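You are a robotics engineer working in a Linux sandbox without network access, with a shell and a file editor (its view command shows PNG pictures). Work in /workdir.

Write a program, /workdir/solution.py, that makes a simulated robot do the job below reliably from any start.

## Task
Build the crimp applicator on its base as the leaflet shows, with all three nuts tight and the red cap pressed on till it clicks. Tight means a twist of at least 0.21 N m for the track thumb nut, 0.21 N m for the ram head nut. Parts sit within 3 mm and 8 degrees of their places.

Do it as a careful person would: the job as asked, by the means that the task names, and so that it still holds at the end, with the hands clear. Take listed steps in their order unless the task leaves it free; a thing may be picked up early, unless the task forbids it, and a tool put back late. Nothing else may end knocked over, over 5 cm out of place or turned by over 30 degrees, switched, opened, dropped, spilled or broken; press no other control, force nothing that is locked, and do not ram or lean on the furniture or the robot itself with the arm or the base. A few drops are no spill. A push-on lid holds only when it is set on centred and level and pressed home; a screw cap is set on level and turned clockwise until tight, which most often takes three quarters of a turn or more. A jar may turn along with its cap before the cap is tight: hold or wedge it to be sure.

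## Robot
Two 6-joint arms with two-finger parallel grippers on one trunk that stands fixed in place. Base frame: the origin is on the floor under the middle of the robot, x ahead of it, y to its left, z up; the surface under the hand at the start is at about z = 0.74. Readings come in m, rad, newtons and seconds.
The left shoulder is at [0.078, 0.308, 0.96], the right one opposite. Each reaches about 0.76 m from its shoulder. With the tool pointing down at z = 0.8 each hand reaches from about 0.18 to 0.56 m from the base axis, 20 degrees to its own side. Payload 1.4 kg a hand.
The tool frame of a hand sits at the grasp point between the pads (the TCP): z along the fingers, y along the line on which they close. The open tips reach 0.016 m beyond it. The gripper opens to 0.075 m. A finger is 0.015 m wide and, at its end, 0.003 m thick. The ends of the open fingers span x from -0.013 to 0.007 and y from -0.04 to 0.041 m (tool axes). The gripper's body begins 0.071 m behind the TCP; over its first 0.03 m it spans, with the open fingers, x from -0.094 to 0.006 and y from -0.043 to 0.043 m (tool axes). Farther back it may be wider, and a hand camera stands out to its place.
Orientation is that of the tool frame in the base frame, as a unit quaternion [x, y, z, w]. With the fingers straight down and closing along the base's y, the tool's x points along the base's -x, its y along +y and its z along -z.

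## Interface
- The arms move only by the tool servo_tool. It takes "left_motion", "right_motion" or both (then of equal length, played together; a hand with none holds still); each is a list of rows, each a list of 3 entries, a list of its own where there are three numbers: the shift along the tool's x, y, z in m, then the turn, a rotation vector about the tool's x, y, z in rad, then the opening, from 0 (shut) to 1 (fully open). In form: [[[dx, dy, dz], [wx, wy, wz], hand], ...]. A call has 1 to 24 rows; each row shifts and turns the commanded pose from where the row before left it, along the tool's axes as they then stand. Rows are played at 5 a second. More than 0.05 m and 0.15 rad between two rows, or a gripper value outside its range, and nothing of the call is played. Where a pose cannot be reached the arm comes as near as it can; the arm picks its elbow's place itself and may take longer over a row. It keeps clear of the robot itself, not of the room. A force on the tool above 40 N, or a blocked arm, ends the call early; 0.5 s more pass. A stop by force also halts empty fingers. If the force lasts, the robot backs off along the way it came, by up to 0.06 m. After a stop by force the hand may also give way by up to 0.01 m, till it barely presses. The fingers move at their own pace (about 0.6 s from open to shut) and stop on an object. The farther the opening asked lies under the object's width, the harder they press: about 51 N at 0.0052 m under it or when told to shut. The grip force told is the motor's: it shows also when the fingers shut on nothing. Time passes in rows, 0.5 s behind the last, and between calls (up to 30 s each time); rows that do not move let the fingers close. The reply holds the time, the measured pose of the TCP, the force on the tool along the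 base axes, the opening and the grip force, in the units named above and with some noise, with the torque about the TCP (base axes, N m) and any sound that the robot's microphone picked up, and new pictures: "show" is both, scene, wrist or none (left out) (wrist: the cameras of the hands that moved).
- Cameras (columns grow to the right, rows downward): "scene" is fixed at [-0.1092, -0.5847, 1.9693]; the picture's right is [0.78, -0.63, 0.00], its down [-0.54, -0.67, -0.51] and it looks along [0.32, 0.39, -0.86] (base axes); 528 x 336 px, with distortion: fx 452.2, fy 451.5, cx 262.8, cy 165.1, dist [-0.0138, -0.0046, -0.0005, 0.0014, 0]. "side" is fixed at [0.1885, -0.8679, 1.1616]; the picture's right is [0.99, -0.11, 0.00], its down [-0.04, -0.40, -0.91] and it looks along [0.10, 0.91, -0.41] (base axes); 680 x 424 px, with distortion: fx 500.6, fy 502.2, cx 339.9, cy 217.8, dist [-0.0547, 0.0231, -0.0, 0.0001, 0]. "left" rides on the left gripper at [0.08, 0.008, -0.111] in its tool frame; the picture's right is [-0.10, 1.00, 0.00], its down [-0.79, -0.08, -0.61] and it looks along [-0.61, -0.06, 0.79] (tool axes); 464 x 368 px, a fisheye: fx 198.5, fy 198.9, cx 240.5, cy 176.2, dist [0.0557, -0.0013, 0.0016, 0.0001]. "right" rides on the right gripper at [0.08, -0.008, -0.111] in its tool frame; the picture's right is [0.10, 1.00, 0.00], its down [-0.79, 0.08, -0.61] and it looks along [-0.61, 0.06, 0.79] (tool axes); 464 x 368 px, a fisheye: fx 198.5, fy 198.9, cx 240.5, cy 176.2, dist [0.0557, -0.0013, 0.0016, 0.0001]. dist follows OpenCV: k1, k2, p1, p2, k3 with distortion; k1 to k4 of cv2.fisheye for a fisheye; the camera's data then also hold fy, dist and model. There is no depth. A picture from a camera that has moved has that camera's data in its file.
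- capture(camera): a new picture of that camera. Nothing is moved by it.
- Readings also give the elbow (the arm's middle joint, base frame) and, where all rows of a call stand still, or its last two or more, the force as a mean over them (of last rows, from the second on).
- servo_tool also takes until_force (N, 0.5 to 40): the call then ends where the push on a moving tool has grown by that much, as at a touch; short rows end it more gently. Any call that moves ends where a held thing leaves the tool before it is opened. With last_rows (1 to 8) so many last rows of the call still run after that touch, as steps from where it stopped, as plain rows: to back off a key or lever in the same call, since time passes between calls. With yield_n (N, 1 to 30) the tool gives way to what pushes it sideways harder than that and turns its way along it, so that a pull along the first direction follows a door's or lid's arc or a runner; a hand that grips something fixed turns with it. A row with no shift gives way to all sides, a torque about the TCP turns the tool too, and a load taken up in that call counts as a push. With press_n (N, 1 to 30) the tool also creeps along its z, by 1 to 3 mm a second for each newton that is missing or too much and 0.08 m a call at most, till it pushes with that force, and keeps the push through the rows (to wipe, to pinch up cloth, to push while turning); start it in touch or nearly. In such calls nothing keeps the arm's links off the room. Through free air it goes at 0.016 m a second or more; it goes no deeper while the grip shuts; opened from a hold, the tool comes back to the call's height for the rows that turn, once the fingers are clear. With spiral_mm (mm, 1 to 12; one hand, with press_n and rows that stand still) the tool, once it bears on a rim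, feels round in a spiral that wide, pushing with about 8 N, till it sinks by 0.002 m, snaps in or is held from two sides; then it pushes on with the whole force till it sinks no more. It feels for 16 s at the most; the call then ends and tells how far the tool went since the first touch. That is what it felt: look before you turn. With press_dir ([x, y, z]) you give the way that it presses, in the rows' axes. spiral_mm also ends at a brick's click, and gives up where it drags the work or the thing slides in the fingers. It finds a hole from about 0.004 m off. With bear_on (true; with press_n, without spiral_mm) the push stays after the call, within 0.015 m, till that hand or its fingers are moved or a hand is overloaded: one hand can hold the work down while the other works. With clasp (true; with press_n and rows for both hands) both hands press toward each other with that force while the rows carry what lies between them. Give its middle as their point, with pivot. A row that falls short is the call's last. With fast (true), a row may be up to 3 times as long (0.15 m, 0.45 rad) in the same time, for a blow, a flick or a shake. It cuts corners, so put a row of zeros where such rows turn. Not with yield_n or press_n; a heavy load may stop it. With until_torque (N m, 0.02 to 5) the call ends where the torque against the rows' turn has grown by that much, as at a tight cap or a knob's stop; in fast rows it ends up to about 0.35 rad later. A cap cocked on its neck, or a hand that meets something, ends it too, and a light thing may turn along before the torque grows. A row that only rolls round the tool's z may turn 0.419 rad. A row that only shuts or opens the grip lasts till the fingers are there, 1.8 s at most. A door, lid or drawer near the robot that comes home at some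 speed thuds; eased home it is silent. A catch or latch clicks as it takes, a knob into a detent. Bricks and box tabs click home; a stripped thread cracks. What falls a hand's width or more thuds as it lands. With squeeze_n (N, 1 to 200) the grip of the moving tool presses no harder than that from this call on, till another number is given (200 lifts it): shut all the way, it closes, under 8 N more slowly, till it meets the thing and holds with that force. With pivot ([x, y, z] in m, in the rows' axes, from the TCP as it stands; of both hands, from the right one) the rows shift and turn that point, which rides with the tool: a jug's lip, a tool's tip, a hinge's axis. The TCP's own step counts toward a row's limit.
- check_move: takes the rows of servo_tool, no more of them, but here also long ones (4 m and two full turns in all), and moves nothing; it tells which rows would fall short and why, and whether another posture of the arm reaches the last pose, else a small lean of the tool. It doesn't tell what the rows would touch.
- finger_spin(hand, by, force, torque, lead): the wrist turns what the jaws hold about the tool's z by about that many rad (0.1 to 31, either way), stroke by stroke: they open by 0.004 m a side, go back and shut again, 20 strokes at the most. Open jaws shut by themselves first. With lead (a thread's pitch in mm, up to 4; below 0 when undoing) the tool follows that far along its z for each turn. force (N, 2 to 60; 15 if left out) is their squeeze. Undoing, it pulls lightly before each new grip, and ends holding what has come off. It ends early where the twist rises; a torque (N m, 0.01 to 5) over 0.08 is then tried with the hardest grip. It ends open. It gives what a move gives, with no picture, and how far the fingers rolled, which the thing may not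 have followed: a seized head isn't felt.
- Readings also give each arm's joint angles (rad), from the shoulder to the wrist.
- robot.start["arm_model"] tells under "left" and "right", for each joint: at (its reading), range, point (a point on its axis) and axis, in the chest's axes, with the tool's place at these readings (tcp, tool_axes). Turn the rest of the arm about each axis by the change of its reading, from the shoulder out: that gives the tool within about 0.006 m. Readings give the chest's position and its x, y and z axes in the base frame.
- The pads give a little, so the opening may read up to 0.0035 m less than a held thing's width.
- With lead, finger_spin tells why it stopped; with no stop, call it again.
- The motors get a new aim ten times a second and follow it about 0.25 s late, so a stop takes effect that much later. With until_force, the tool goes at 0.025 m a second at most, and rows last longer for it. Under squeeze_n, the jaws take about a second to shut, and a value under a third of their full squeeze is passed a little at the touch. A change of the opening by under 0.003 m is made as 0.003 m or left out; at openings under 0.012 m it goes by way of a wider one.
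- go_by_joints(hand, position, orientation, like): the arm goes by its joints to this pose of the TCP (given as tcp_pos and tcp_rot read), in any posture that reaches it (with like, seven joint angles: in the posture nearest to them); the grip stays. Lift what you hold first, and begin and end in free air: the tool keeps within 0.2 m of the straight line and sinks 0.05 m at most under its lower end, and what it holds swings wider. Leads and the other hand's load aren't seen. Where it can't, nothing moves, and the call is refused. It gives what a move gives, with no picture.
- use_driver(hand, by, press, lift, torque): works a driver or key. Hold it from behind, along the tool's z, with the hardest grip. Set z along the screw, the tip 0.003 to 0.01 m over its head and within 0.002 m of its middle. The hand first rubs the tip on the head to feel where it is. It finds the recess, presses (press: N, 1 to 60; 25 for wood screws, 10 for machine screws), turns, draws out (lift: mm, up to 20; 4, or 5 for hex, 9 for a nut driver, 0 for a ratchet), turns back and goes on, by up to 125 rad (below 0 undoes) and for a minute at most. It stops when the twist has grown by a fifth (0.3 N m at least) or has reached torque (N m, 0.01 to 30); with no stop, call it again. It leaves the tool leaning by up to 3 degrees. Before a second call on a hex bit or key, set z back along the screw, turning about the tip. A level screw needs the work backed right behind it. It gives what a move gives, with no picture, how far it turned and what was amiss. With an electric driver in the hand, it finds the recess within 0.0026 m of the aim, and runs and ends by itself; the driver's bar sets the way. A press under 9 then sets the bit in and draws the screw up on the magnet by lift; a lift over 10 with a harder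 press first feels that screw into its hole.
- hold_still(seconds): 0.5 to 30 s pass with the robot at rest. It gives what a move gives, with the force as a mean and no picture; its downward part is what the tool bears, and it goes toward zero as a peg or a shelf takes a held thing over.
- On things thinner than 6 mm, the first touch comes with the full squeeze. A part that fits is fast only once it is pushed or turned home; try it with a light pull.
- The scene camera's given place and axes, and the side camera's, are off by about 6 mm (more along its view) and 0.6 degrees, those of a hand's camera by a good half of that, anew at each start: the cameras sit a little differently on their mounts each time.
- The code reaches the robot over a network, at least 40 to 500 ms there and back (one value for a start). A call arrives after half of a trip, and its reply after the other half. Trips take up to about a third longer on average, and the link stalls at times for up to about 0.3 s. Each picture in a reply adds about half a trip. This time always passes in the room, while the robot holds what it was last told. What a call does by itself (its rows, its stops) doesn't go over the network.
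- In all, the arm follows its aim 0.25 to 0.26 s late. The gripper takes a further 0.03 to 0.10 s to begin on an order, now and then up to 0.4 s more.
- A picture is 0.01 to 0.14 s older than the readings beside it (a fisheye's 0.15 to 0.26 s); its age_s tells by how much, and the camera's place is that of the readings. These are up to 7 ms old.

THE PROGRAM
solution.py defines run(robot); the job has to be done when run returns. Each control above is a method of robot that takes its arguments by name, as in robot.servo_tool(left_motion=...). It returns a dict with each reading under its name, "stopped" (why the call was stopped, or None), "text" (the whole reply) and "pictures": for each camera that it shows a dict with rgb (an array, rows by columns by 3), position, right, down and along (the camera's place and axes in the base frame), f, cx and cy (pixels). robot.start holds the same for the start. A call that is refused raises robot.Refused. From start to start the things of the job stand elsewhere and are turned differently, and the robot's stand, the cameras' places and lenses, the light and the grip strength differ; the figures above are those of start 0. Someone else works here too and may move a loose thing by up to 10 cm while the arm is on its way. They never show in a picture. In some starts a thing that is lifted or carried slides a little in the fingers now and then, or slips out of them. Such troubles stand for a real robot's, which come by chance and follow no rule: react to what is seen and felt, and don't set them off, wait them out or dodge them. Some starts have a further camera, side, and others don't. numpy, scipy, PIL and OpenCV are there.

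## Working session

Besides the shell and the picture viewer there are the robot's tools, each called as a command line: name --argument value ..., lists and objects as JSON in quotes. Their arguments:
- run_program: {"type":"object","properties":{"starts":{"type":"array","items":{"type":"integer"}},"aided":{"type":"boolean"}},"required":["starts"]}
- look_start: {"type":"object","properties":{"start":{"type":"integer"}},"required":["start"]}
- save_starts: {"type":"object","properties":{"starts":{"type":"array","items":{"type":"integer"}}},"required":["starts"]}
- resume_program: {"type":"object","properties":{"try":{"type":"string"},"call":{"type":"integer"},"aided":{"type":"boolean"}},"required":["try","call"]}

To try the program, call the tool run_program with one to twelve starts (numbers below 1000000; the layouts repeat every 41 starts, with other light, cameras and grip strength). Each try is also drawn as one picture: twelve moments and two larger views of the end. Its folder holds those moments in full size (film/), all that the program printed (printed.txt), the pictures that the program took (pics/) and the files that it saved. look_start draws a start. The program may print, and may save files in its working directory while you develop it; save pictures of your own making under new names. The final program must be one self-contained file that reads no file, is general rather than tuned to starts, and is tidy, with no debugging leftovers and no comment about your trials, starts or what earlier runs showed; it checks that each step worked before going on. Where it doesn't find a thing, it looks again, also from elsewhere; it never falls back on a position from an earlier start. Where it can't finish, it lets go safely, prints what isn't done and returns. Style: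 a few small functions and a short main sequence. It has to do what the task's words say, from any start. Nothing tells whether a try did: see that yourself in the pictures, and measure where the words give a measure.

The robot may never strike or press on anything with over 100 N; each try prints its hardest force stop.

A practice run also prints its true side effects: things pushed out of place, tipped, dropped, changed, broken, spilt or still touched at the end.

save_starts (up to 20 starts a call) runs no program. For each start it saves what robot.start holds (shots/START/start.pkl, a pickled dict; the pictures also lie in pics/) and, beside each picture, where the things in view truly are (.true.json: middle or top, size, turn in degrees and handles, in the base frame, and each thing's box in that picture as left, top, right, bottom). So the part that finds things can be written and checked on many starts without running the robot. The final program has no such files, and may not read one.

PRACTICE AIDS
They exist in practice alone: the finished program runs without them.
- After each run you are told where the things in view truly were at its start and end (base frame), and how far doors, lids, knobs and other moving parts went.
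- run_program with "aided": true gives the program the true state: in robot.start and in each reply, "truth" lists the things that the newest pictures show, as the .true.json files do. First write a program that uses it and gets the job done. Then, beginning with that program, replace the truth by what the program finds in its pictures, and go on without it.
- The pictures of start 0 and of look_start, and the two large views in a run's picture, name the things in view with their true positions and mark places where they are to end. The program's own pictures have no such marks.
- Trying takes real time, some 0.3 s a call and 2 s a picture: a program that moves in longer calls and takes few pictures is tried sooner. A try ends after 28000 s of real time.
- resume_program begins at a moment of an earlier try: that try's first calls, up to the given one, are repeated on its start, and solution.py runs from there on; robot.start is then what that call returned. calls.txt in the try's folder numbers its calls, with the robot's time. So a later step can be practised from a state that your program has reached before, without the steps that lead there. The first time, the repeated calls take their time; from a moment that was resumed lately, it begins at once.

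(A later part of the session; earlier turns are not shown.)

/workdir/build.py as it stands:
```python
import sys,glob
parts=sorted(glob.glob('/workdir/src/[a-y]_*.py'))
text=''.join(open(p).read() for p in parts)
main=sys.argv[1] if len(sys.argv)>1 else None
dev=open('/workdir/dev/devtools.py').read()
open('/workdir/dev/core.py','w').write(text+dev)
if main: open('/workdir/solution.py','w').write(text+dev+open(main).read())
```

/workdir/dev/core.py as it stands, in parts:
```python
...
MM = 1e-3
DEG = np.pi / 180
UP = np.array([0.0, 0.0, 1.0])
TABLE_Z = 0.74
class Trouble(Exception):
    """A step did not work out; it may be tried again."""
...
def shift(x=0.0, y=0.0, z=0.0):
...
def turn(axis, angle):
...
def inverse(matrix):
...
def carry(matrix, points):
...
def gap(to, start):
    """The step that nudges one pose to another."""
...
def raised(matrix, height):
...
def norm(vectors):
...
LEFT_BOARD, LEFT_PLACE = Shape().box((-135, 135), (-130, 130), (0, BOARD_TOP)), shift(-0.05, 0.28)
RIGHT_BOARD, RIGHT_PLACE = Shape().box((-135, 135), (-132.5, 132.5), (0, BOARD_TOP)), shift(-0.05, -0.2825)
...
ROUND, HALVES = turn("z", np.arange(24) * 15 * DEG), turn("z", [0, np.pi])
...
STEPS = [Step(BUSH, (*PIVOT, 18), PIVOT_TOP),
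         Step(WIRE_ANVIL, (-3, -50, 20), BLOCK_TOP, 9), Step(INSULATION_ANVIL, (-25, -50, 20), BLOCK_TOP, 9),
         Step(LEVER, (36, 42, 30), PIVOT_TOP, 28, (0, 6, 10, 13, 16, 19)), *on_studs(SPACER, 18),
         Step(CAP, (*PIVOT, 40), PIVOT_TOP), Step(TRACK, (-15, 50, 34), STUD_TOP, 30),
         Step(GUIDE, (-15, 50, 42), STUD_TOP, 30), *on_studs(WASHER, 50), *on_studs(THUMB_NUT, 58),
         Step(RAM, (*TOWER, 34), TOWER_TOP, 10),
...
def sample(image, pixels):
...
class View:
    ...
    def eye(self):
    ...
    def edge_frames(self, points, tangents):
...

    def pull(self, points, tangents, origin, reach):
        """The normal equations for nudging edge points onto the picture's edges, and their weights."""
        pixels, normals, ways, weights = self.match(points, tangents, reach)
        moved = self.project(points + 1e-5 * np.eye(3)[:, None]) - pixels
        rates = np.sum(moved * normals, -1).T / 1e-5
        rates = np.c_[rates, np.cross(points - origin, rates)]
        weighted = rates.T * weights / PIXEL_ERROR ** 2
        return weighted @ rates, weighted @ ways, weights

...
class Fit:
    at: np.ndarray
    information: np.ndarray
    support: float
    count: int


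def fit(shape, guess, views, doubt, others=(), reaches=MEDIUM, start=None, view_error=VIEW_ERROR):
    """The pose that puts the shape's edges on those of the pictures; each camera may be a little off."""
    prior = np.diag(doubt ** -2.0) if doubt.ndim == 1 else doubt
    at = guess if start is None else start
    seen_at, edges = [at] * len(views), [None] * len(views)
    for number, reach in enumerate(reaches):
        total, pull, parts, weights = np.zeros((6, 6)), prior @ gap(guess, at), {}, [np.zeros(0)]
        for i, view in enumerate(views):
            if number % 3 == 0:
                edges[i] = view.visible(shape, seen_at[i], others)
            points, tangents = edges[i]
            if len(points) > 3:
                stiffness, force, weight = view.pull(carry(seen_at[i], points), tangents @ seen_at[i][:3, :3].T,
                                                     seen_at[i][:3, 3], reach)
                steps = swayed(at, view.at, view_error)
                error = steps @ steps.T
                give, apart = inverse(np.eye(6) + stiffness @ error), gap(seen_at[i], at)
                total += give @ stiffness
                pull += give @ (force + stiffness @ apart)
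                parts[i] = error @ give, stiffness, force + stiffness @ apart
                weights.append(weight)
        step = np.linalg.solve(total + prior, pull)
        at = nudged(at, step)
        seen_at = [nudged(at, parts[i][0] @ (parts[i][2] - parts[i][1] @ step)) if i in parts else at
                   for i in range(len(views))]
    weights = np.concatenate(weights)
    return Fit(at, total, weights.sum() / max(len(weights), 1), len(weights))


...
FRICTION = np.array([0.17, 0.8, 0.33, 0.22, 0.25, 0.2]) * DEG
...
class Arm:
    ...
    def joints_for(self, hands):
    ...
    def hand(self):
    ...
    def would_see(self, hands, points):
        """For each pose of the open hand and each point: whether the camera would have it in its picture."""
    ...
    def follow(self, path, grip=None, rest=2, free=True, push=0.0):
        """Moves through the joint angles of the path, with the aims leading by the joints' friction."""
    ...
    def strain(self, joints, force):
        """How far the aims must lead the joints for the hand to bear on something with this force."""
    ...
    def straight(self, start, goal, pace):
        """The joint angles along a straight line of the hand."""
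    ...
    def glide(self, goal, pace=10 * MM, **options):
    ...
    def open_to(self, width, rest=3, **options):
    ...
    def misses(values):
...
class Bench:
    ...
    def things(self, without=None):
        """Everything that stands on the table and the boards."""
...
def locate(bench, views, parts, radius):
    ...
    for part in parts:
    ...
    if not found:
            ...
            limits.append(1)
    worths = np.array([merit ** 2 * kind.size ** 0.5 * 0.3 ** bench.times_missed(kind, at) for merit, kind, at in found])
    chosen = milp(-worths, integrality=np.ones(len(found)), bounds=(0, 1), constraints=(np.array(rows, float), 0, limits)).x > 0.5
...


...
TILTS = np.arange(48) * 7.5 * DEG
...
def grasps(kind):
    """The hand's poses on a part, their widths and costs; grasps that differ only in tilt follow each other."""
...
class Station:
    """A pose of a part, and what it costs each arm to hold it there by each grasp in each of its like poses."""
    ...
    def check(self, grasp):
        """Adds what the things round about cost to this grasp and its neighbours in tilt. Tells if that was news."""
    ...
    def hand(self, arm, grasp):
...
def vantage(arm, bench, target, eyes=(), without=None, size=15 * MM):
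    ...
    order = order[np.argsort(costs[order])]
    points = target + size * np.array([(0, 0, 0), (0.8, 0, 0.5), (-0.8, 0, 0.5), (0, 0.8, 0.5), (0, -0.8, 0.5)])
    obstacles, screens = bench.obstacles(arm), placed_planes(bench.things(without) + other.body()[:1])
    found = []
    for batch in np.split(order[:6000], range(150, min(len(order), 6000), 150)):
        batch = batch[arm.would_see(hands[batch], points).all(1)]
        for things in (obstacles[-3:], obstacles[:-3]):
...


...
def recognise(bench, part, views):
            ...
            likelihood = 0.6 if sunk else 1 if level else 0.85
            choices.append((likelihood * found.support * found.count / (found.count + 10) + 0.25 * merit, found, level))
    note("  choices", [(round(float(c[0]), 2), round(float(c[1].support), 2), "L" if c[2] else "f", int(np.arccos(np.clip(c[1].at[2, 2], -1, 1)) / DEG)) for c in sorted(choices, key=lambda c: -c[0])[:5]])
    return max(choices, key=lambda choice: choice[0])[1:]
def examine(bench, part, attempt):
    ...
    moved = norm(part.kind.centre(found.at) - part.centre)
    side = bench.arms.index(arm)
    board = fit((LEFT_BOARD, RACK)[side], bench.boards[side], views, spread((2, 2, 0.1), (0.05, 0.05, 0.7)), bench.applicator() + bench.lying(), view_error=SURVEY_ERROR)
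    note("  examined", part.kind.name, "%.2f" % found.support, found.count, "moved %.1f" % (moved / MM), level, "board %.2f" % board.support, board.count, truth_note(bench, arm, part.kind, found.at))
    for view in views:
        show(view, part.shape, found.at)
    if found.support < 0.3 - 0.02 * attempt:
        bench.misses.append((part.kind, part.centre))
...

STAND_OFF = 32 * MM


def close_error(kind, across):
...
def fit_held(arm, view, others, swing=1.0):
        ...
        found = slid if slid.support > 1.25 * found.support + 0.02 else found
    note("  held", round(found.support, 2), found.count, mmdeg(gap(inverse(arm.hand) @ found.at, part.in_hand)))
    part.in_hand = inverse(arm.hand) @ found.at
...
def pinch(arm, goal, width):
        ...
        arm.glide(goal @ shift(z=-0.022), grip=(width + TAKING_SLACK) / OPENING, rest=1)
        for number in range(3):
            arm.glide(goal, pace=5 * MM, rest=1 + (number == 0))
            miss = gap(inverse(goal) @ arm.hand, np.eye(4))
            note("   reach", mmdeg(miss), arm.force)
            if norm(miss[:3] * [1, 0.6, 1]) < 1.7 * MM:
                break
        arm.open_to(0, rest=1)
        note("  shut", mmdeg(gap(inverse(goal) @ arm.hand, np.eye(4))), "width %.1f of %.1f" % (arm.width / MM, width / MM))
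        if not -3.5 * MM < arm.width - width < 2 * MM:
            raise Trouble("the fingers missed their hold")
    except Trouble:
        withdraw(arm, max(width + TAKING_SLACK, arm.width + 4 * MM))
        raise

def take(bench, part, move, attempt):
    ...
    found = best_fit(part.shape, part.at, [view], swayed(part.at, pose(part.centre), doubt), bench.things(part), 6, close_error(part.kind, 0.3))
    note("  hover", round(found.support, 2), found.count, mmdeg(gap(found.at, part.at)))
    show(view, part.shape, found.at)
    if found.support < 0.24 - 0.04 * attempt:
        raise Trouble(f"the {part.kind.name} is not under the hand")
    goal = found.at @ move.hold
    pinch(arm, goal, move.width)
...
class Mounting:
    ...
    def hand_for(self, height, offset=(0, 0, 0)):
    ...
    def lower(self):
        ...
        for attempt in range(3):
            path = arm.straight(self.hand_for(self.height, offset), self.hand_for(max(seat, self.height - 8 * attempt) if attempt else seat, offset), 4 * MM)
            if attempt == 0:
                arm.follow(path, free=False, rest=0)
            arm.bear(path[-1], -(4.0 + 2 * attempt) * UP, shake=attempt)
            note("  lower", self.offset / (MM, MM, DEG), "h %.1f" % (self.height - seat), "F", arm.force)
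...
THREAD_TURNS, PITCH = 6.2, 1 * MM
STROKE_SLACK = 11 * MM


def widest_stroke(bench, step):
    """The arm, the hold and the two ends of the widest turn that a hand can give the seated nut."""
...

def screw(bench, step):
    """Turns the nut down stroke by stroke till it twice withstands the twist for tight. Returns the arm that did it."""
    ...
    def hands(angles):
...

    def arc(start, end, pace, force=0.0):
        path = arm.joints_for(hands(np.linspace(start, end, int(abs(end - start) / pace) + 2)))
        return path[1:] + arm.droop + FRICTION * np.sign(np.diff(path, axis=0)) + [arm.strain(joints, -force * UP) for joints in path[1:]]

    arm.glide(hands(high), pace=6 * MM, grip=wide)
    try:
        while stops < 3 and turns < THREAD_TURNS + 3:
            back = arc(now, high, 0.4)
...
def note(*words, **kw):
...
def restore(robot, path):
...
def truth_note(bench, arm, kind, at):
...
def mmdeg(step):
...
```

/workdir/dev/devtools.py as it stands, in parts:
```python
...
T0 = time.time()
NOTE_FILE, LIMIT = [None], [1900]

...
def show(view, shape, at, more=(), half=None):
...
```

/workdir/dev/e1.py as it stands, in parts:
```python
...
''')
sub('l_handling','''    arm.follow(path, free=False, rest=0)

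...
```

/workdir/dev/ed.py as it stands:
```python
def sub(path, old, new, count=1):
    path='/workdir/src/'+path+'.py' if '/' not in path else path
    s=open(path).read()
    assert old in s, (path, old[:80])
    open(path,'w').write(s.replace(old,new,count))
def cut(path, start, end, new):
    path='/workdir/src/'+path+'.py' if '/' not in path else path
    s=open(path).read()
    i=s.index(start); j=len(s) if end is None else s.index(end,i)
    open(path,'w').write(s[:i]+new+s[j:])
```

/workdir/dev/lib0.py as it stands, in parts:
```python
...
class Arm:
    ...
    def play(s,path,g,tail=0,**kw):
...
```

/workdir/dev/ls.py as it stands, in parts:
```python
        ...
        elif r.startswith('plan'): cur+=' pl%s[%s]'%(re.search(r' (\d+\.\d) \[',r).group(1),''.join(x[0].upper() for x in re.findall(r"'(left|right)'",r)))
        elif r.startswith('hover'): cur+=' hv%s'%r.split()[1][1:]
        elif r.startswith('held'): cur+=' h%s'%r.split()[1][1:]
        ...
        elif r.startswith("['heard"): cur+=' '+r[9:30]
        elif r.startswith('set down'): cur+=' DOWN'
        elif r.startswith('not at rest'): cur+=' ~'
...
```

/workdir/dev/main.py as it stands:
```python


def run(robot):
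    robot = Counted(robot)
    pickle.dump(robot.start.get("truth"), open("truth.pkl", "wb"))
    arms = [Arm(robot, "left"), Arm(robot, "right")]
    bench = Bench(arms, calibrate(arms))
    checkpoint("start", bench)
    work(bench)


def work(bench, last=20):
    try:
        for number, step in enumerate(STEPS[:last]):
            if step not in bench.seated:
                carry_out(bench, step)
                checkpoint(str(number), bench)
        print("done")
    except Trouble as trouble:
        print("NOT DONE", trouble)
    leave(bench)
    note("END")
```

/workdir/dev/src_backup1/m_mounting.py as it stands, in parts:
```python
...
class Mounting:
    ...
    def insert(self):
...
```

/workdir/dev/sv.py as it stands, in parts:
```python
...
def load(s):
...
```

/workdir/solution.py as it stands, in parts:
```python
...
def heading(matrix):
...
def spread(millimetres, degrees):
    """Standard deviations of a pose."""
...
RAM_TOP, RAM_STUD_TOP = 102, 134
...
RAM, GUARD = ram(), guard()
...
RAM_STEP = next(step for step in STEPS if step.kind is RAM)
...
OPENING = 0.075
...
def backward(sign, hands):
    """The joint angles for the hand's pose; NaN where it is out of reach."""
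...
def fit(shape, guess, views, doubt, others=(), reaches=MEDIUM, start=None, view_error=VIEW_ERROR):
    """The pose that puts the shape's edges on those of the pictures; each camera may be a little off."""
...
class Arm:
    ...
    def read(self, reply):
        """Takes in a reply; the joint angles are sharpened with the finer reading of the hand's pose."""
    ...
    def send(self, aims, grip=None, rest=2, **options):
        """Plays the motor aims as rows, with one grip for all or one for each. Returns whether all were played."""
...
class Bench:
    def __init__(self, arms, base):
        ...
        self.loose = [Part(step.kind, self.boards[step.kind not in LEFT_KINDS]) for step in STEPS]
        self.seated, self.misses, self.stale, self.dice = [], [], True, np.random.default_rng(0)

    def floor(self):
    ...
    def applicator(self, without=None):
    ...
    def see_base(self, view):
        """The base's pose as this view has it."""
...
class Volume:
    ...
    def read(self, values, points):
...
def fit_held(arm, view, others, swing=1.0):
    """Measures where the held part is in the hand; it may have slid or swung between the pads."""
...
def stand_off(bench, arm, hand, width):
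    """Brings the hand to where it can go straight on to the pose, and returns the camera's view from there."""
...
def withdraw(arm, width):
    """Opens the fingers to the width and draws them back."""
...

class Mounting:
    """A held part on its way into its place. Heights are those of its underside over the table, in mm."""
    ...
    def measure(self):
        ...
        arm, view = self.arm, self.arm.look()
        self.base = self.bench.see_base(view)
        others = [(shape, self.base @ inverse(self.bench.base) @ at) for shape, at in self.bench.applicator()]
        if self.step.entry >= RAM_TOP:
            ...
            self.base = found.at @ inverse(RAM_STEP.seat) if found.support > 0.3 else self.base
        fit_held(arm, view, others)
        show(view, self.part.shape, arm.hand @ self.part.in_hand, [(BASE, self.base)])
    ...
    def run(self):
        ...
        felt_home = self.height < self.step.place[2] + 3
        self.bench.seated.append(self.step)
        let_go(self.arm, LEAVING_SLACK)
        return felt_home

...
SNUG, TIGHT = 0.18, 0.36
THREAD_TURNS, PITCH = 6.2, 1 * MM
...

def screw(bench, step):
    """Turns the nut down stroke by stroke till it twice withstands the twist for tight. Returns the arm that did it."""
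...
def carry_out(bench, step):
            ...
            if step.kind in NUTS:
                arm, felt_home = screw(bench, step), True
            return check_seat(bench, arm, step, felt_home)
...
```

```bash
cd /workdir && cat > dev/e2.py <<'E'
import sys; sys.path.insert(0,'/workdir/dev')
from ed import *
sub('d_vision','''    def pull(self, points''','''    def agreement(self, points, tangents):
        """For each edge point: from -1 to 1, how well the picture's shades run along the edge, however faint."""
        pixels, along, normals = self.edge_frames(points, tangents)
        steps = np.array([-1.0, 0, 1])[:, None]
        patch = sample(self.image, pixels[:, None, None] + steps[:, None] * normals[:, None, None] + steps * along[:, None, None])
        across, lengthwise = (norm(np.diff(side[:, ::2], axis=1).mean((1, 2))) for side in (patch, patch.swapaxes(1, 2)))
        slope = np.hypot(across, lengthwise) + 1e-6
        return (across ** 2 - lengthwise ** 2) / (slope * (slope + 3.5))

    def pull(self, points''')
sub('d_vision','''    support: float
    count: int
''','''    support: float   # how sharply the pictures show the edges in their places, from 0 to 1
    likeness: float  # how well the edges run as those of the pictures do, up to 1
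    count: int
''')
sub('d_vision','''    return Fit(at, total, weights.sum() / max(len(weights), 1), len(weights))''','''    likeness = sum(views[i].agreement(carry(seen_at[i], edges[i][0]), edges[i][1] @ seen_at[i][:3, :3].T).sum() for i in parts)
    return Fit(at, total, *np.array([weights.sum(), likeness]) / max(len(weights), 1), len(weights))''')
sub('j_looking','''    points = target + size * np.array([(0, 0, 0), (0.8, 0, 0.5), (-0.8, 0, 0.5), (0, 0.8, 0.5), (0, -0.8, 0.5)])
''','''    compass = np.array([(0, 0, 0), (1, 0, 0), (-1, 0, 0), (0, 1, 0), (0, -1, 0)])
    points, frame = target + size * (0.8 * compass + 0.5 * norm(compass)[:, None] * UP), target + (size + 10 * MM) * compass
''')
sub('j_looking','''batch = batch[arm.would_see(hands[batch], points).all(1)]''','''batch = batch[arm.would_see(hands[batch], frame).all(1)]''')
sub('j_looking','''likelihood * found.support * found.count / (found.count + 10) + 0.25 * merit''','''likelihood * (found.support + found.likeness) * found.count / (found.count + 10) + 0.4 * merit''')
sub('j_looking','''round(float(c[1].support), 2), "L"''','''round(float(c[1].support), 2), round(float(c[1].likeness), 2), "L"''')
cut('j_looking','''    side = bench.arms.index(arm)
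''','''    for view in views:
        show''','''    note("  examined", part.kind.name, "%.2f" % found.support, "like %.2f" % found.likeness, found.count, "moved %.1f" % (moved / MM), level, truth_note(bench, arm, part.kind, found.at))
''')
sub('j_looking','''if found.support < 0.3 - 0.02 * attempt:''','''if found.likeness < 0.48 - 0.02 * attempt:''')
sub('h_finding','0.3 ** bench.times_missed','0.5 ** bench.times_missed')
sub('l_handling','''note("  hover", round(found.support, 2), found.count''','''note("  hover", round(found.support, 2), "like %.2f" % found.likeness, found.count''')
sub('l_handling','''note("  held", round(found.support, 2), found.count''','''note("  held", round(found.support, 2), "like %.2f" % found.likeness, found.count''')
sub('l_handling','''    if found.support < 0.24 - 0.04 * attempt:
        raise Trouble(f"the {part.kind.name} is not under the hand")
''','''    if found.support + found.likeness < 0.65 - 0.04 * attempt:
        bench.misses.append((part.kind, part.centre))
        raise (Surprise if attempt % 2 else Trouble)(f"the {part.kind.name} is not under the hand")
''')
cut('l_handling','''        for number in range(3):
            arm.glide(goal''','''        arm.open_to(0''','''        for number in range(3):
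            droop = arm.droop
            arm.glide(goal, pace=5 * MM, rest=1 + (number == 0))
            miss = gap(inverse(goal) @ arm.hand, np.eye(4))
            note("   reach", mmdeg(miss), arm.force)
            if arm.force[2] > TOUCH and arm.hand[2, 3] > goal[2, 3] + MM:
                arm.droop = droop
                arm.glide(raised(goal, arm.hand[2, 3] - goal[2, 3] + 1.5 * MM), free=False, rest=1)
                note("   touched", mmdeg(gap(inverse(goal) @ arm.hand, np.eye(4))), arm.force)
                break
            if norm(miss[:3] * [1, 0.6, 1]) < 1.7 * MM:
                break
''')
sub('l_handling','STAND_OFF = 32 * MM\n','STAND_OFF = 32 * MM\nTOUCH = 9.0\n')
sub('m_mounting','''            path = arm.straight(self.hand_for(self.height, offset), self.hand_for(max(seat, self.height - 8 * attempt) if attempt else seat, offset), 4 * MM)
            if attempt == 0:
                arm.follow(path, free=False, rest=0)
''','''            height = self.height
            if attempt:
                offset = offset * (0, -0.5)[attempt - 1]
                arm.glide(self.hand_for(min(height + 4, max(height, self.step.entry - 5)), offset), free=False, rest=0)
            path = arm.straight(self.hand_for(height, offset), self.hand_for(max(seat, height - 8 * attempt) if attempt else seat, offset), 4 * MM)
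            if attempt == 0:
                arm.follow(path, free=False, rest=0)
''')
cut('n_screwing','''def widest_stroke''','''def screw''','''def stroke_rows(joints):
    """How many rows it takes from each posture to the next, for the hand to stay on its arc."""
    return np.abs(np.diff(joints, axis=0) / STROKE_PACE).max(1)


def best_stroke(bench, step):
    """The arm, the hold and the two ends of the stroke that turns the seated nut fastest, well within reach."""
    seat = bench.base @ step.seat
    station = Station(bench, step.kind, seat, bench.things(step), STROKE_SLACK, 10 * MM)
    holds, _, own = grasps(step.kind)
    choices, best = np.flatnonzero(np.arange(len(own)) // len(TILTS) == 1), (np.inf,)
    for side, grasp in itertools.product((0, 1), choices):
        station.check(grasp)
        joints = np.tile(bench.arms[side].joints_for(raised(seat, 3 * MM) @ ROUND @ holds[grasp]), (2, 1))
        costs, rows = np.tile(station.costs[side, grasp], 2), stroke_rows(joints)
        costs[~((joints[:, 2] > 0.7) & (np.abs(joints[:, 3:5]).max(1) < 1.38))] = np.inf
        for first, count in itertools.product(np.flatnonzero(np.isfinite(costs[:len(ROUND)])), range(1, 14)):
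            cost = 3 * (12 + 2 * rows[first:first + count].sum()) / count + costs[first:first + count + 1].max() / 2
            if cost < best[0]:
                best = cost, bench.arms[side], holds[grasp], first * 15 * DEG, (first + count) * 15 * DEG
    if len(best) == 1:
        raise Trouble(f"no hand can turn the {step.kind.name}")
    return best[1:]


''')
sub('n_screwing','STROKE_SLACK = 11 * MM\n','STROKE_SLACK = 11 * MM\nSTROKE_PACE = np.array([0.05, 0.08, 0.12, 0.15, 0.15, 0.4])\n')
sub('n_screwing','widest_stroke(bench, step)','best_stroke(bench, step)')
cut('n_screwing','''    def arc(start''','''    arm.glide(hands(high)''','''    def arc(start, end, pace, force=0.0):
        angles = np.linspace(start, end, 30)
        rows = np.r_[0, np.cumsum(np.maximum(stroke_rows(arm.joints_for(hands(angles))), abs(end - start) / 29 / pace))]
        path = arm.joints_for(hands(np.interp(np.linspace(0, rows[-1], int(rows[-1]) + 2), rows, angles)))
        return path[1:] + arm.droop + FRICTION * np.sign(np.diff(path, axis=0)) + [arm.strain(joints, -force * UP) for joints in path[1:]]

''')
E
python dev/e2.py && python build.py dev/main.py && cat > dev/t32.py <<'E'
import sys; sys.path.insert(0,'/workdir/dev')
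from core import *
class Rb: 
    start=pickle.load(open('/workdir/shots/37/start.pkl','rb')); Refused=Exception
bench=restore(Rb,'runs/038_start37/cp_18.pkl')
bench.loose=[]
for x,y in ((0.40,0),(0.43,0.12),(0.485,0.02),(0.52,-0.1),(0.55,0.0),(0.585,0.0),(0.585,0.1),(0.585,-0.1),(0.60,0.0)):
    bench.base=bench.first_base=shift(x,y,TABLE_Z); bench.boards=[bench.base@LEFT_PLACE,bench.base@RIGHT_PLACE]
    s=''
    for n in (11,12,19):
        bench.seated=STEPS[:n+1]; step=STEPS[n]
        try:
            arm,hold,low,high=best_stroke(bench,step)
            J=arm.joints_for(bench.base@step.seat@turn('z',np.linspace(low,high,20))@hold)
            s+=' | %s %3.0f..%3.0f (%3.0f) tilt %3.0f rows %2.0f elbow %.2f'%(arm.side[0],low/DEG,high/DEG,(high-low)/DEG,np.arctan2(hold[0,2],-hold[2,2])/DEG,stroke_rows(J).sum(),J[:,2].min())
        except Trouble as t: s+=' | none'
    print(x,y,s,flush=True)
E
OMP_NUM_THREADS=1 python dev/t32.py; python - <<'E'
import glob,json
for d in sorted(glob.glob('/workdir/shots/*/'),key=lambda d:int(d.split('/')[-2])):
    for f in glob.glob(d+'**/*scene*.true.json',recursive=True)[:1]:
        t=json.load(open(f)); t=t if isinstance(t,list) else t.get('things',t)
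        print(d.split('/')[-2],[ (x['centre'][:2],x['yaw']) for x in t if 'base' in x['name']],end='; ')
E
```

```text
0.4 0  | l 225..420 (195) tilt   0 rows  8 elbow 1.40 | l 225..420 (195) tilt   0 rows  8 elbow 1.12 | r 300..495 (195) tilt   8 rows  8 elbow 1.06
0.43 0.12  | l 240..435 (195) tilt   0 rows  8 elbow 1.56 | l 240..435 (195) tilt   0 rows  8 elbow 1.43 | l 240..435 (195) tilt   8 rows  8 elbow 0.92
0.485 0.02  | l 240..435 (195) tilt   8 rows  8 elbow 1.17 | l 225..420 (195) tilt   8 rows  8 elbow 0.88 | r 345..435 ( 90) tilt  30 rows  6 elbow 0.98
0.52 -0.1  | r 330..450 (120) tilt  22 rows  7 elbow 0.82 | r 285..480 (195) tilt   8 rows  8 elbow 0.73 | r 315..435 (120) tilt  22 rows  7 elbow 0.73
0.55 0.0  | l 270..405 (135) tilt  22 rows  8 elbow 0.76 | l 285..375 ( 90) tilt  30 rows  6 elbow 0.96 | r 345..420 ( 75) tilt  38 rows  7 elbow 0.81
0.585 0.0  | l 285..390 (105) tilt  30 rows  8 elbow 0.79 | l 285..375 ( 90) tilt  38 rows  8 elbow 0.87 | r 345..420 ( 75) tilt  45 rows  8 elbow 0.77
0.585 0.1  | l 285..405 (120) tilt  22 rows  6 elbow 0.87 | l 285..390 (105) tilt  22 rows  6 elbow 0.71 | l 300..375 ( 75) tilt  45 rows  8 elbow 0.78
0.585 -0.1  | r 345..435 ( 90) tilt  38 rows  8 elbow 0.87 | r 330..435 (105) tilt  30 rows  8 elbow 0.79 | r 330..420 ( 90) tilt  38 rows  9 elbow 0.74
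0.6 0.0  | l 300..375 ( 75) tilt  30 rows  5 elbow 0.86 | l 300..375 ( 75) tilt  38 rows  7 elbow 0.75 | r 345..420 ( 75) tilt  53 rows  9 elbow 0.93
0 [([0.435, 0.02], -90.0)]; 1 [([0.485, 0.07], -90.0)]; 2 [([0.535, -0.03], -90.0)]; 3 [([0.485, -0.03], -90.0)]; 4 [([0.432, 0.125], -91.0)]; 5 [([0.485, 0.02], -90.0)]; 6 [([0.485, 0.12], -90.0)]; 7 [([0.535, -0.03], -90.0)]; 8 [([0.485, -0.03], -90.0)]; 9 [([0.585, -0.03], -90.0)]; 10 [([0.585, 0.07], -90.0)]; 11 [([0.425, 0.031], -92.0)]; 12 [([0.485, 0.02], -90.0)]; 13 [([0.485, 0.12], -90.0)]; 14 [([0.485, 0.02], -90.0)]; 15 [([0.585, 0.02], -90.0)]; 16 [([0.485, -0.08], -90.0)]; 17 [([0.485, -0.08], -90.0)]; 18 [([0.535, -0.03], -90.0)]; 19 [([0.485, -0.03], -90.0)]; 20 [([0.485, -0.03], -90.0)]; 21 [([0.535, -0.03], -90.0)]; 22 [([0.485, -0.08], -90.0)]; 23 [([0.485, 0.07], -90.0)]; 24 [([0.485, -0.08], -90.0)]; 25 [([0.535, -0.08], -90.0)]; 26 [([0.485, -0.03], -90.0)]; 27 [([0.429, -0.018], -90.0)]; 28 [([0.485, -0.08], -90.0)]; 29 [([0.424, -0.056], -87.0)]; 30 [([0.585, -0.03], -90.0)]; 31 [([0.485, 0.02], -90.0)]; 32 [([0.535, 0.02], -90.0)]; 33 [([0.535, 0.02], -90.0)]; 34 [([0.585, 0.07], -90.0)]; 35 [([0.435, 0.02], -90.0)]; 36 [([0.475, -0.015], -92.0)]; 37 [([0.485, 0.02], -90.0)]; 38 [([0.477, -0.054], -87.0)]; 39 [([0.485, 0.07], -90.0)]; 40 [([0.579, -0.015], -91.0)]; 41 [([0.435, 0.02], -90.0)]; 42 [([0.485, 0.07], -90.0)]; 43 [([0.535, -0.03], -90.0)]; 44 [([0.485, -0.03], -90.0)]; 45 [([0.432, 0.125], -91.0)]; 
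```

```bash
cd /workdir && cat > dev/e3.py <<'E'
import sys; sys.path.insert(0,'/workdir/dev')
from ed import *
cut('n_screwing','def screw(',None,'''class Screwing:
    """A hand at a nut that sits on its thread. Angles are those of the hand about the thread."""

    def __init__(self, bench, step):
        self.bench, self.step, self.width = bench, step, grasps(step.kind)[1][0]
        self.arm, self.hold, self.low, self.high = best_stroke(bench, step)
        note("screw", self.arm.side, self.low / DEG, self.high / DEG, "tilt", np.arccos(-self.hold[2, 2]) / DEG)
        self.seat, self.stops = bench.base @ step.seat, 0

    @property
    def angle(self):
        middle = (self.low + self.high) / 2
        return middle + heading(inverse(self.seat @ turn("z", middle)) @ self.arm.hand @ inverse(self.hold))

    def hands(self, angles):
        return raised(self.seat, 0.6 * PITCH * max(THREAD_TURNS - 1 - self.bench.turns, 0)) @ turn("z", angles) @ self.hold

    def arc(self, start, end, pace, force=0.0):
        """The motor aims that take the hand from one angle to the other while it bears down with the force."""
        arm, angles = self.arm, np.linspace(start, end, 30)
        rows = np.r_[0, np.cumsum(np.maximum(stroke_rows(arm.joints_for(self.hands(angles))), abs(end - start) / 29 / pace))]
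        path = arm.joints_for(self.hands(np.interp(np.linspace(0, rows[-1], int(rows[-1]) + 2), rows, angles)))
        return path[1:] + arm.droop + FRICTION * np.sign(np.diff(path, axis=0)) + [arm.strain(each, -force * UP) for each in path[1:]]

    def regrip(self):
        """Opens the fingers, goes back to the stroke's beginning and shuts them."""
        arm, back, wide = self.arm, self.arc(self.angle, self.high, 0.4), (self.width + STROKE_SLACK) / OPENING
        played = arm.send([backward(arm.sign, arm.aim), *back, back[-1], back[-1]], [wide] * (len(back) + 2) + [0], 0, fast=True)
        arm.read(arm.reply)
        if not played or abs(arm.width - self.width) > 4 * MM:
            raise Trouble(f"the {self.step.kind.name} is not between the fingers")

    def stroke(self):
        """Turns the nut: fast till it is snug, then slowly. Counts how often in a row the twist has stopped the hand."""
        arm = self.arm
        if self.stops:
            played = arm.send(self.arc(self.high, max(self.low, self.high - 1.2), 0.06, 2), rest=0, until_torque=TIGHT)
        else:
            played = arm.send(self.arc(self.high, self.low, 0.4, 2), rest=0, fast=True, until_torque=SNUG)
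        arm.read(arm.reply)
        self.bench.turns += (self.high - self.angle) / (2 * np.pi)
        self.stops = 0 if played else self.stops + 1
        note("   stroke %.0f total %.2f" % ((self.high - self.angle) / DEG, self.bench.turns), self.stops, (inverse(self.hands(0) @ inverse(self.hold)) @ arm.hand @ inverse(self.hold))[:3, 3] / MM, "w %.1f" % (arm.width / MM), arm.force, arm.reply[arm.side + "_ft_torque"])
        if not played and "torque" not in arm.stop:
            raise Trouble(f"the hand is stopped in turning the {self.step.kind.name}")

    def run(self):
        """Screws the nut down till it withstands the twist for tight again and again. Returns the arm that did it."""
        arm, bench, wide = self.arm, self.bench, self.width + STROKE_SLACK
        view = stand_off(bench, arm, self.hands(self.high), wide)
        self.seat = stud_base(bench, self.step, view) @ self.step.seat
        show(view, self.step.kind.shape, self.seat)
        try:
            arm.glide(self.hands(self.high), pace=6 * MM, grip=wide / OPENING)
            for _ in range(int((THREAD_TURNS + 2) * 2 * np.pi / (self.high - self.low)) + 8):
                self.regrip()
                self.stroke()
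                if self.stops >= (3 if bench.turns > THREAD_TURNS - 1.5 else 7):
                    return arm
        finally:
            withdraw(arm, wide)
        raise Trouble(f"the {self.step.kind.name} does not come tight")
''')
sub('p_job','screw(bench, step), True','Screwing(bench, step).run(), True')
cut('m_mounting','''        self.base = self.bench.see_base(view)
''','''        fit_held(arm, view, others)''','''        self.base = stud_base(self.bench, self.step, view)
        others = [(shape, self.base @ inverse(self.bench.base) @ at) for shape, at in self.bench.applicator()]
''')
sub('m_mounting','''class Mounting:''','''def stud_base(bench, step, view):
    """The base's pose as the view has it; for the parts that go on the ram, as the ram tells it, which has some play."""
    base = bench.see_base(view)
    if step.entry < RAM_TOP:
        return base
    others = [(shape, base @ inverse(bench.base) @ at) for shape, at in bench.applicator(RAM_STEP)]
    found = fit(RAM.shape, base @ RAM_STEP.seat, [view], spread((0.4, 0.4, 0.3), (0.5, 0.5, 1.3)), others)
    note("  ram", round(found.support, 2), found.count, mmdeg(gap(found.at, base @ RAM_STEP.seat)))
    return found.at @ inverse(RAM_STEP.seat) if found.support > 0.3 else base


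class Mounting:''')
sub('m_mounting','''        self.bench.seated.append(self.step)
''','''        self.bench.seated.append(self.step)
        self.bench.turns = 0.0
''')
sub('g_bench','''        self.seated, self.misses, self.stale, self.dice = [], [], True, np.random.default_rng(0)
''','''        self.seated, self.misses, self.dice = [], [], np.random.default_rng(0)
        self.stale = True  # whether things have to be looked for afresh
        self.turns = 0.0   # how far the nut that was set on last has been turned
''')
E
python dev/e3.py && sed -i 's/LIMIT = \[None\], \[1900\]/LIMIT = [None], [2600]/' dev/devtools.py && python build.py dev/main.py && python -c "
import ast;ast.parse(open('/workdir/solution.py').read())" && python - <<'E'
s=open('/workdir/dev/ls.py').read()
s=s.replace("""cur+=' ex%s'%re.search(r' (\\d\\.\\d\\d) ',r).group(1)[1:]""","""cur+=' ex%s/%s'%(re.search(r' (\\d\\.\\d\\d) ',r).group(1)[1:],re.search(r'like (\\S+)',r).group(1)[1:])""")
s=s.replace("""cur+=' hv%s'%r.split()[1][1:]""","""cur+=' hv%s/%s'%(r.split()[1][1:],r.split()[3][1:])""")
s=s.replace("""        elif r.startswith('set down')""","""        elif r.startswith('touched'): cur+=' TOUCH'
        elif r.startswith('base moved'): cur+=' '+r
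        elif r.startswith('screw'): cur+=' screw%s,%.0f,t%.0f'%(r.split()[1][0],float(r.split()[3])-float(r.split()[2]),float(r.split()[5]))
        elif r.startswith('set down')""")
open('/workdir/dev/ls.py','w').write(s)
E
```

```text
(no output)
```

run_program --starts '[10,17]' --aided true

```text
start 10: the program crashed; ended at 69 s after 33 calls; force stops 0; side effects: none; picture: runs/039_start10/film.png
truly, at the start (base frame, m): applicator base middle [0.585, 0.07, 0.778], turned -90.0 degrees; track spacer middle [0.435, 0.31, 0.756], turned -90.0 degrees; drag washer middle [0.495, 0.31, 0.752], turned -90.0 degrees; track spacer middle [0.377, 0.442, 0.75], turned 96.0 degrees; drag washer middle [0.496, 0.216, 0.75], turned 10.0 degrees; feed track middle [0.421, 0.385, 0.753], turned -173.0 degrees; strip guide middle [0.51, 0.405, 0.752], turned -90.0 degrees; pivot bush middle [0.627, 0.31, 0.754], turned -90.0 degrees; feed lever middle [0.57, 0.406, 0.753], turned -90.0 degrees; applicator ram middle [0.586, -0.125, 0.8], turned -90.0 degrees; wire anvil middle [0.483, -0.135, 0.761], turned 150.0 degrees; wire crimper middle [0.627, -0.215, 0.779], turned -90.0 degrees; insulation anvil middle [0.381, -0.308, 0.753], turned -157.0 degrees; insulation crimper middle [0.627, -0.285, 0.779], turned -90.0 degrees; wire dial middle [0.412, -0.102, 0.753], turned 12.0 degrees; insulation dial middle [0.413, -0.191, 0.753], turned 101.0 degrees
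truly, at the end (base frame, m): applicator base middle [0.585, 0.07, 0.778], turned -90.0 degrees; track spacer middle [0.435, 0.31, 0.756], turned -90.0 degrees; drag washer middle [0.495, 0.31, 0.752], turned -90.0 degrees; track spacer middle [0.377, 0.442, 0.75], turned 96.0 degrees; drag washer middle [0.496, 0.216, 0.75], turned 10.0 degrees; feed track middle [0.421, 0.385, 0.753], turned -173.0 degrees; strip guide middle [0.51, 0.405, 0.752], turned -90.0 degrees; pivot bush middle [0.627, 0.31, 0.754], turned -90.0 degrees; feed lever middle [0.57, 0.406, 0.753], turned -90.0 degrees; applicator ram middle [0.586, -0.125, 0.8], turned -90.0 degrees; wire anvil middle [0.483, -0.135, 0.761], turned 150.0 degrees; wire crimper middle [0.627, -0.215, 0.779], turned -90.0 degrees; insulation anvil middle [0.381, -0.308, 0.753], turned -157.0 degrees; insulation crimper middle [0.627, -0.285, 0.779], turned -90.0 degrees; wire dial middle [0.412, -0.102, 0.753], turned 12.0 degrees; insulation dial middle [0.413, -0.191, 0.753], turned 101.0 degrees
Traceback (most recent call last):
  File "solution.py", line 2522, in run
    bench = Bench(arms, calibrate(arms))
                        ~~~~~~~~~^^^^^^
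  File "solution.py", line 1164, in calibrate
    view, found = search_base(arm, room)
                  ~~~~~~~~~~~^^^^^^^^^^^
  File "solution.py", line 1149, in search_base
    raise Trouble("the base is not to be seen")
<run_path>.Trouble: the base is not to be seen

start 17: the program ran to its end; ended at 2829 s after 1259 calls; force stops 0; side effects: none; picture: runs/039_start17/film.png
truly, at the start (base frame, m): applicator base middle [0.485, -0.08, 0.778], turned -90.0 degrees; track spacer middle [0.289, 0.21, 0.748], turned -82.0 degrees; drag washer middle [0.409, 0.17, 0.752], turned -75.0 degrees; track spacer middle [0.35, 0.135, 0.756], turned -36.0 degrees; drag washer middle [0.29, 0.103, 0.748], turned -161.0 degrees; feed track middle [0.341, 0.26, 0.753], turned -90.0 degrees; strip guide middle [0.411, 0.26, 0.752], turned -90.0 degrees; pivot bush middle [0.527, 0.164, 0.754], turned -90.0 degrees; feed lever middle [0.491, 0.276, 0.753], turned 35.0 degrees; applicator ram middle [0.443, -0.205, 0.757], turned -111.0 degrees; wire anvil middle [0.419, -0.354, 0.761], turned 154.0 degrees; wire crimper middle [0.527, -0.365, 0.779], turned -90.0 degrees; insulation anvil middle [0.363, -0.416, 0.761], turned -72.0 degrees; insulation crimper middle [0.527, -0.435, 0.779], turned -90.0 degrees; wire dial middle [0.321, -0.348, 0.753], turned 136.0 degrees; insulation dial middle [0.439, -0.298, 0.753], turned 161.0 degrees
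truly, at the end (base frame, m): applicator base middle [0.485, -0.08, 0.778], turned -90.0 degrees; track spacer middle [0.469, 0.0, 0.766], turned 146.0 degrees; drag washer middle [0.47, 0.001, 0.794], turned -119.0 degrees; track spacer middle [0.47, -0.06, 0.766], turned 136.0 degrees; drag washer middle [0.47, -0.06, 0.794], turned -7.0 degrees; feed track middle [0.469, -0.041, 0.779], turned -90.0 degrees; strip guide middle [0.469, -0.03, 0.786], turned -90.0 degrees; pivot bush middle [0.52, -0.01, 0.764], turned 98.0 degrees; feed lever middle [0.521, -0.038, 0.775], turned -90.0 degrees; applicator ram middle [0.653, -0.036, 0.753], turned 102.0 degrees; wire anvil middle [0.482, -0.13, 0.773], turned 90.0 degrees; wire crimper middle [0.527, -0.315, 0.777], turned 91.0 degrees; insulation anvil middle [0.46, -0.13, 0.773], turned 91.0 degrees; insulation crimper middle [0.527, -0.435, 0.779], turned -90.0 degrees; wire dial middle [0.321, -0.348, 0.753], turned 136.0 degrees; insulation dial middle [0.439, -0.298, 0.753], turned 161.0 degrees
insulation anvil: the insulation anvil is not where it was
insulation anvil: the insulation anvil does not go in
insulation anvil: the insulation anvil does not go in
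thumb nut: the thumb nut is not where it was
ram: the ram is not where it was
ram: the ram is not under the hand
ram: the ram is not where it was
ram: the ram is not where it was
ram: the ram is not where it was
ram: the ram is not where it was
ram: the ram is not where it was
wire crimper: the wire crimper does not go in
wire crimper: the wire crimper does not go in
wire crimper: the wire crimper does not go in
wire crimper: the wire crimper is not where it was
wire crimper: the wire crimper is not to be seen
wire crimper: the wire crimper is not to be seen
wire crimper: the wire crimper is not to be seen
wire crimper: the wire crimper is not to be seen
NOT DONE gave up on the wire crimper
```

```bash
cd /workdir; python dev/ls.py 039; cat runs/039_start10/log.txt | cut -c1-200
```

```text
===== 039_start10
None
===== 039_start17
64 0.0 pivot bush: B0.67 B0.46 ex.60/.90 pl3.4[L] hv.61/.92 h.55 h.65 E0 h.46 E0 p L-0.8 ~ s0.63/0.45
145 1.0 wire anvil: ex.56/.74 pl10.0[RR] hv.56/.64 h.5 h.6 DOWN ex.70/.85 pl5.7[R] hv.58/.74 h.48 h.59 E1 h.45 E2 p h.47 E1 d6.5 L-0.5 s0.34/0.26
190 2.0 insulation anvil: ex.29/.44 !!the insulation anvil is not where it was
198 2.1 insulation anvil: B0.68 B0.47 ex.31/.59 pl4.5[R] hv.31/.53 h.41 h.57 E1 h.33 E1 p h.46 E4 p h.53 E3 d1.0 p h.54 E3 d1.0 p p h.56 E3 d1.0 p p h.56 E4 d1.0 p p h.52 E3 d1.2 h.32 E3 p h.55 E3 d1.1 p p p p p p p !!the insulation anvil does not go in
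317 2.2 insulation anvil: h.53 E4 h.45 E4 p p p p p p p p h.34 E3 p h.46 E4 d1.0 p p p p p p p h.41 E4 p p p p p p p p !!the insulation anvil does not go in
374 2.3 insulation anvil: h.53 DOWN ex.42/.58 pl1.3[R] hv.35/.54 h.27 h.31 E0 h.38 E0 p L-1.4 s0.49/0.39
407 3.0 feed lever: ex.72/.91 pl4.6[L] hv.7/.89 h.73 ~ h.64 E0 ~ h.71 E1 p L0.4 s0.66/0.36
434 4.0 track spacer: ex.50/.70 pl2.3[L] hv.62/.74 h.54 h.68 E1 p L-0.6 s0.47/0.40
459 5.0 track spacer: ex.51/.71 pl1.5[R] hv.34/.65 h.37 h.54 E0 p L-1.4 s0.42/0.39
498 6.0 red cap: ex.83/.89 pl5.6[L] hv.69/.83 h.59 h.58 h.58 p P5 P8 snap'] P11 s0.54/0.32
524 7.0 feed track: ex.38/.63 pl2.9[L] hv.43/.79 h.43 h.51 E4 p L-2.5 s0.62/0.31
549 8.0 strip guide: ex.74/.88 pl7.5[L] hv.69/.88 h.59 h.46 E0 p p L2.6 L-0.6 s0.52/0.33
581 9.0 drag washer: ex.70/.90 pl3.3[L] hv.72/.91 h.59 h.57 E1 p p p p L-0.3 s0.42/0.38
611 10.0 drag washer: ex.56/.83 pl5.4[R] hv.67/.93 h.61 h.61 E0 p L-0.5 s0.57/0.45
645 11.0 thumb nut: ex.62/.83 pl0.7[L] hv.68/.81 h.54 h.58 p p h.54 d4.5 screwl,195,t15 S6.12/3 s0.52/0.24
770 12.0 thumb nut: ex.01/.02 !!the thumb nut is not where it was
775 12.1 thumb nut: B0.67 B0.46 ex.58/.83 pl1.5[L] hv.54/.89 h.46 h.43 p h.39 d4.2 screwr,195,t8 S6.14/3 s0.39/0.36
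955 13.0 ram: ex.26/.47 !!the ram is not where it was
963 13.1 ram: B0.67 B0.46 ex.27/.46 pl6.1[R] hv.21/.26 !!the ram is not under the hand
1029 13.2 ram: B0.67 B0.47 ex.25/.43 !!the ram is not where it was
1083 13.3 ram: B0.67 B0.46 ex.26/.41 !!the ram is not where it was
1134 13.4 ram: B0.71 B0.46 ex.15/.37 !!the ram is not where it was
1187 13.5 ram: B0.68 B0.45 ex.38/.64 pl15.0[RL] hv.36/.61 h.38 h.32 DOWN ex.16/.37 !!the ram is not where it was
1268 13.6 ram: B0.67 B0.47 ex.21/.31 !!the ram is not where it was
1330 13.7 ram: B0.78 B0.47 ex.49/.66 pl8.5[L] hv.54/.76 h.57 h.53 E2 p h.55 E1 d3.2 L34.6 L34.8 L33.0 s0.16/0.20 s0.11/0.25 s0.13/0.14
1461 14.0 wire crimper: ex.56/.80 pl2.3[R] hv.59/.78 h.39 h.54 E4 h.41 E1 p h.41 E1 p h.42 E2 p !!the wire crimper does not go in
1496 14.1 wire crimper: h.48 E2 h.43 E2 p h.45 E2 p h.5 E2 p !!the wire crimper does not go in
1512 14.2 wire crimper: h.51 E2 h.5 E2 p h.49 E2 p h.49 E2 p !!the wire crimper does not go in
1527 14.3 wire crimper: h.54 DOWN ex.10/.04 !!the wire crimper is not where it was
1542 14.4 wire crimper: B0.67 B0.47 !!the wire crimper is not to be seen
1608 14.5 wire crimper: B0.68 B0.47 !!the wire crimper is not to be seen
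1676 14.6 wire crimper: B0.68 B0.47 !!the wire crimper is not to be seen
1747 14.7 wire crimper: B0.69 B0.47 !!the wire crimper is not to be seen
1826 END
   5 search 0.4192605172042654 766 [0.59 0.08 0.73]
   9 tuning from 223
  14 left fingers [-0.2   1.42  2.47  2.21  0.46  2.16] 0.6440973571767853
  31 search 0.11272119462773675 704 [0.59 0.12 0.73]
  33 search 0.12977093737267448 760 [0.69 0.04 0.78]
  36 search 0.11574895367311748 837 [0.6  0.15 0.74]
  38 search 0.16238751965898807 776 [0.58 0.09 0.76]
```

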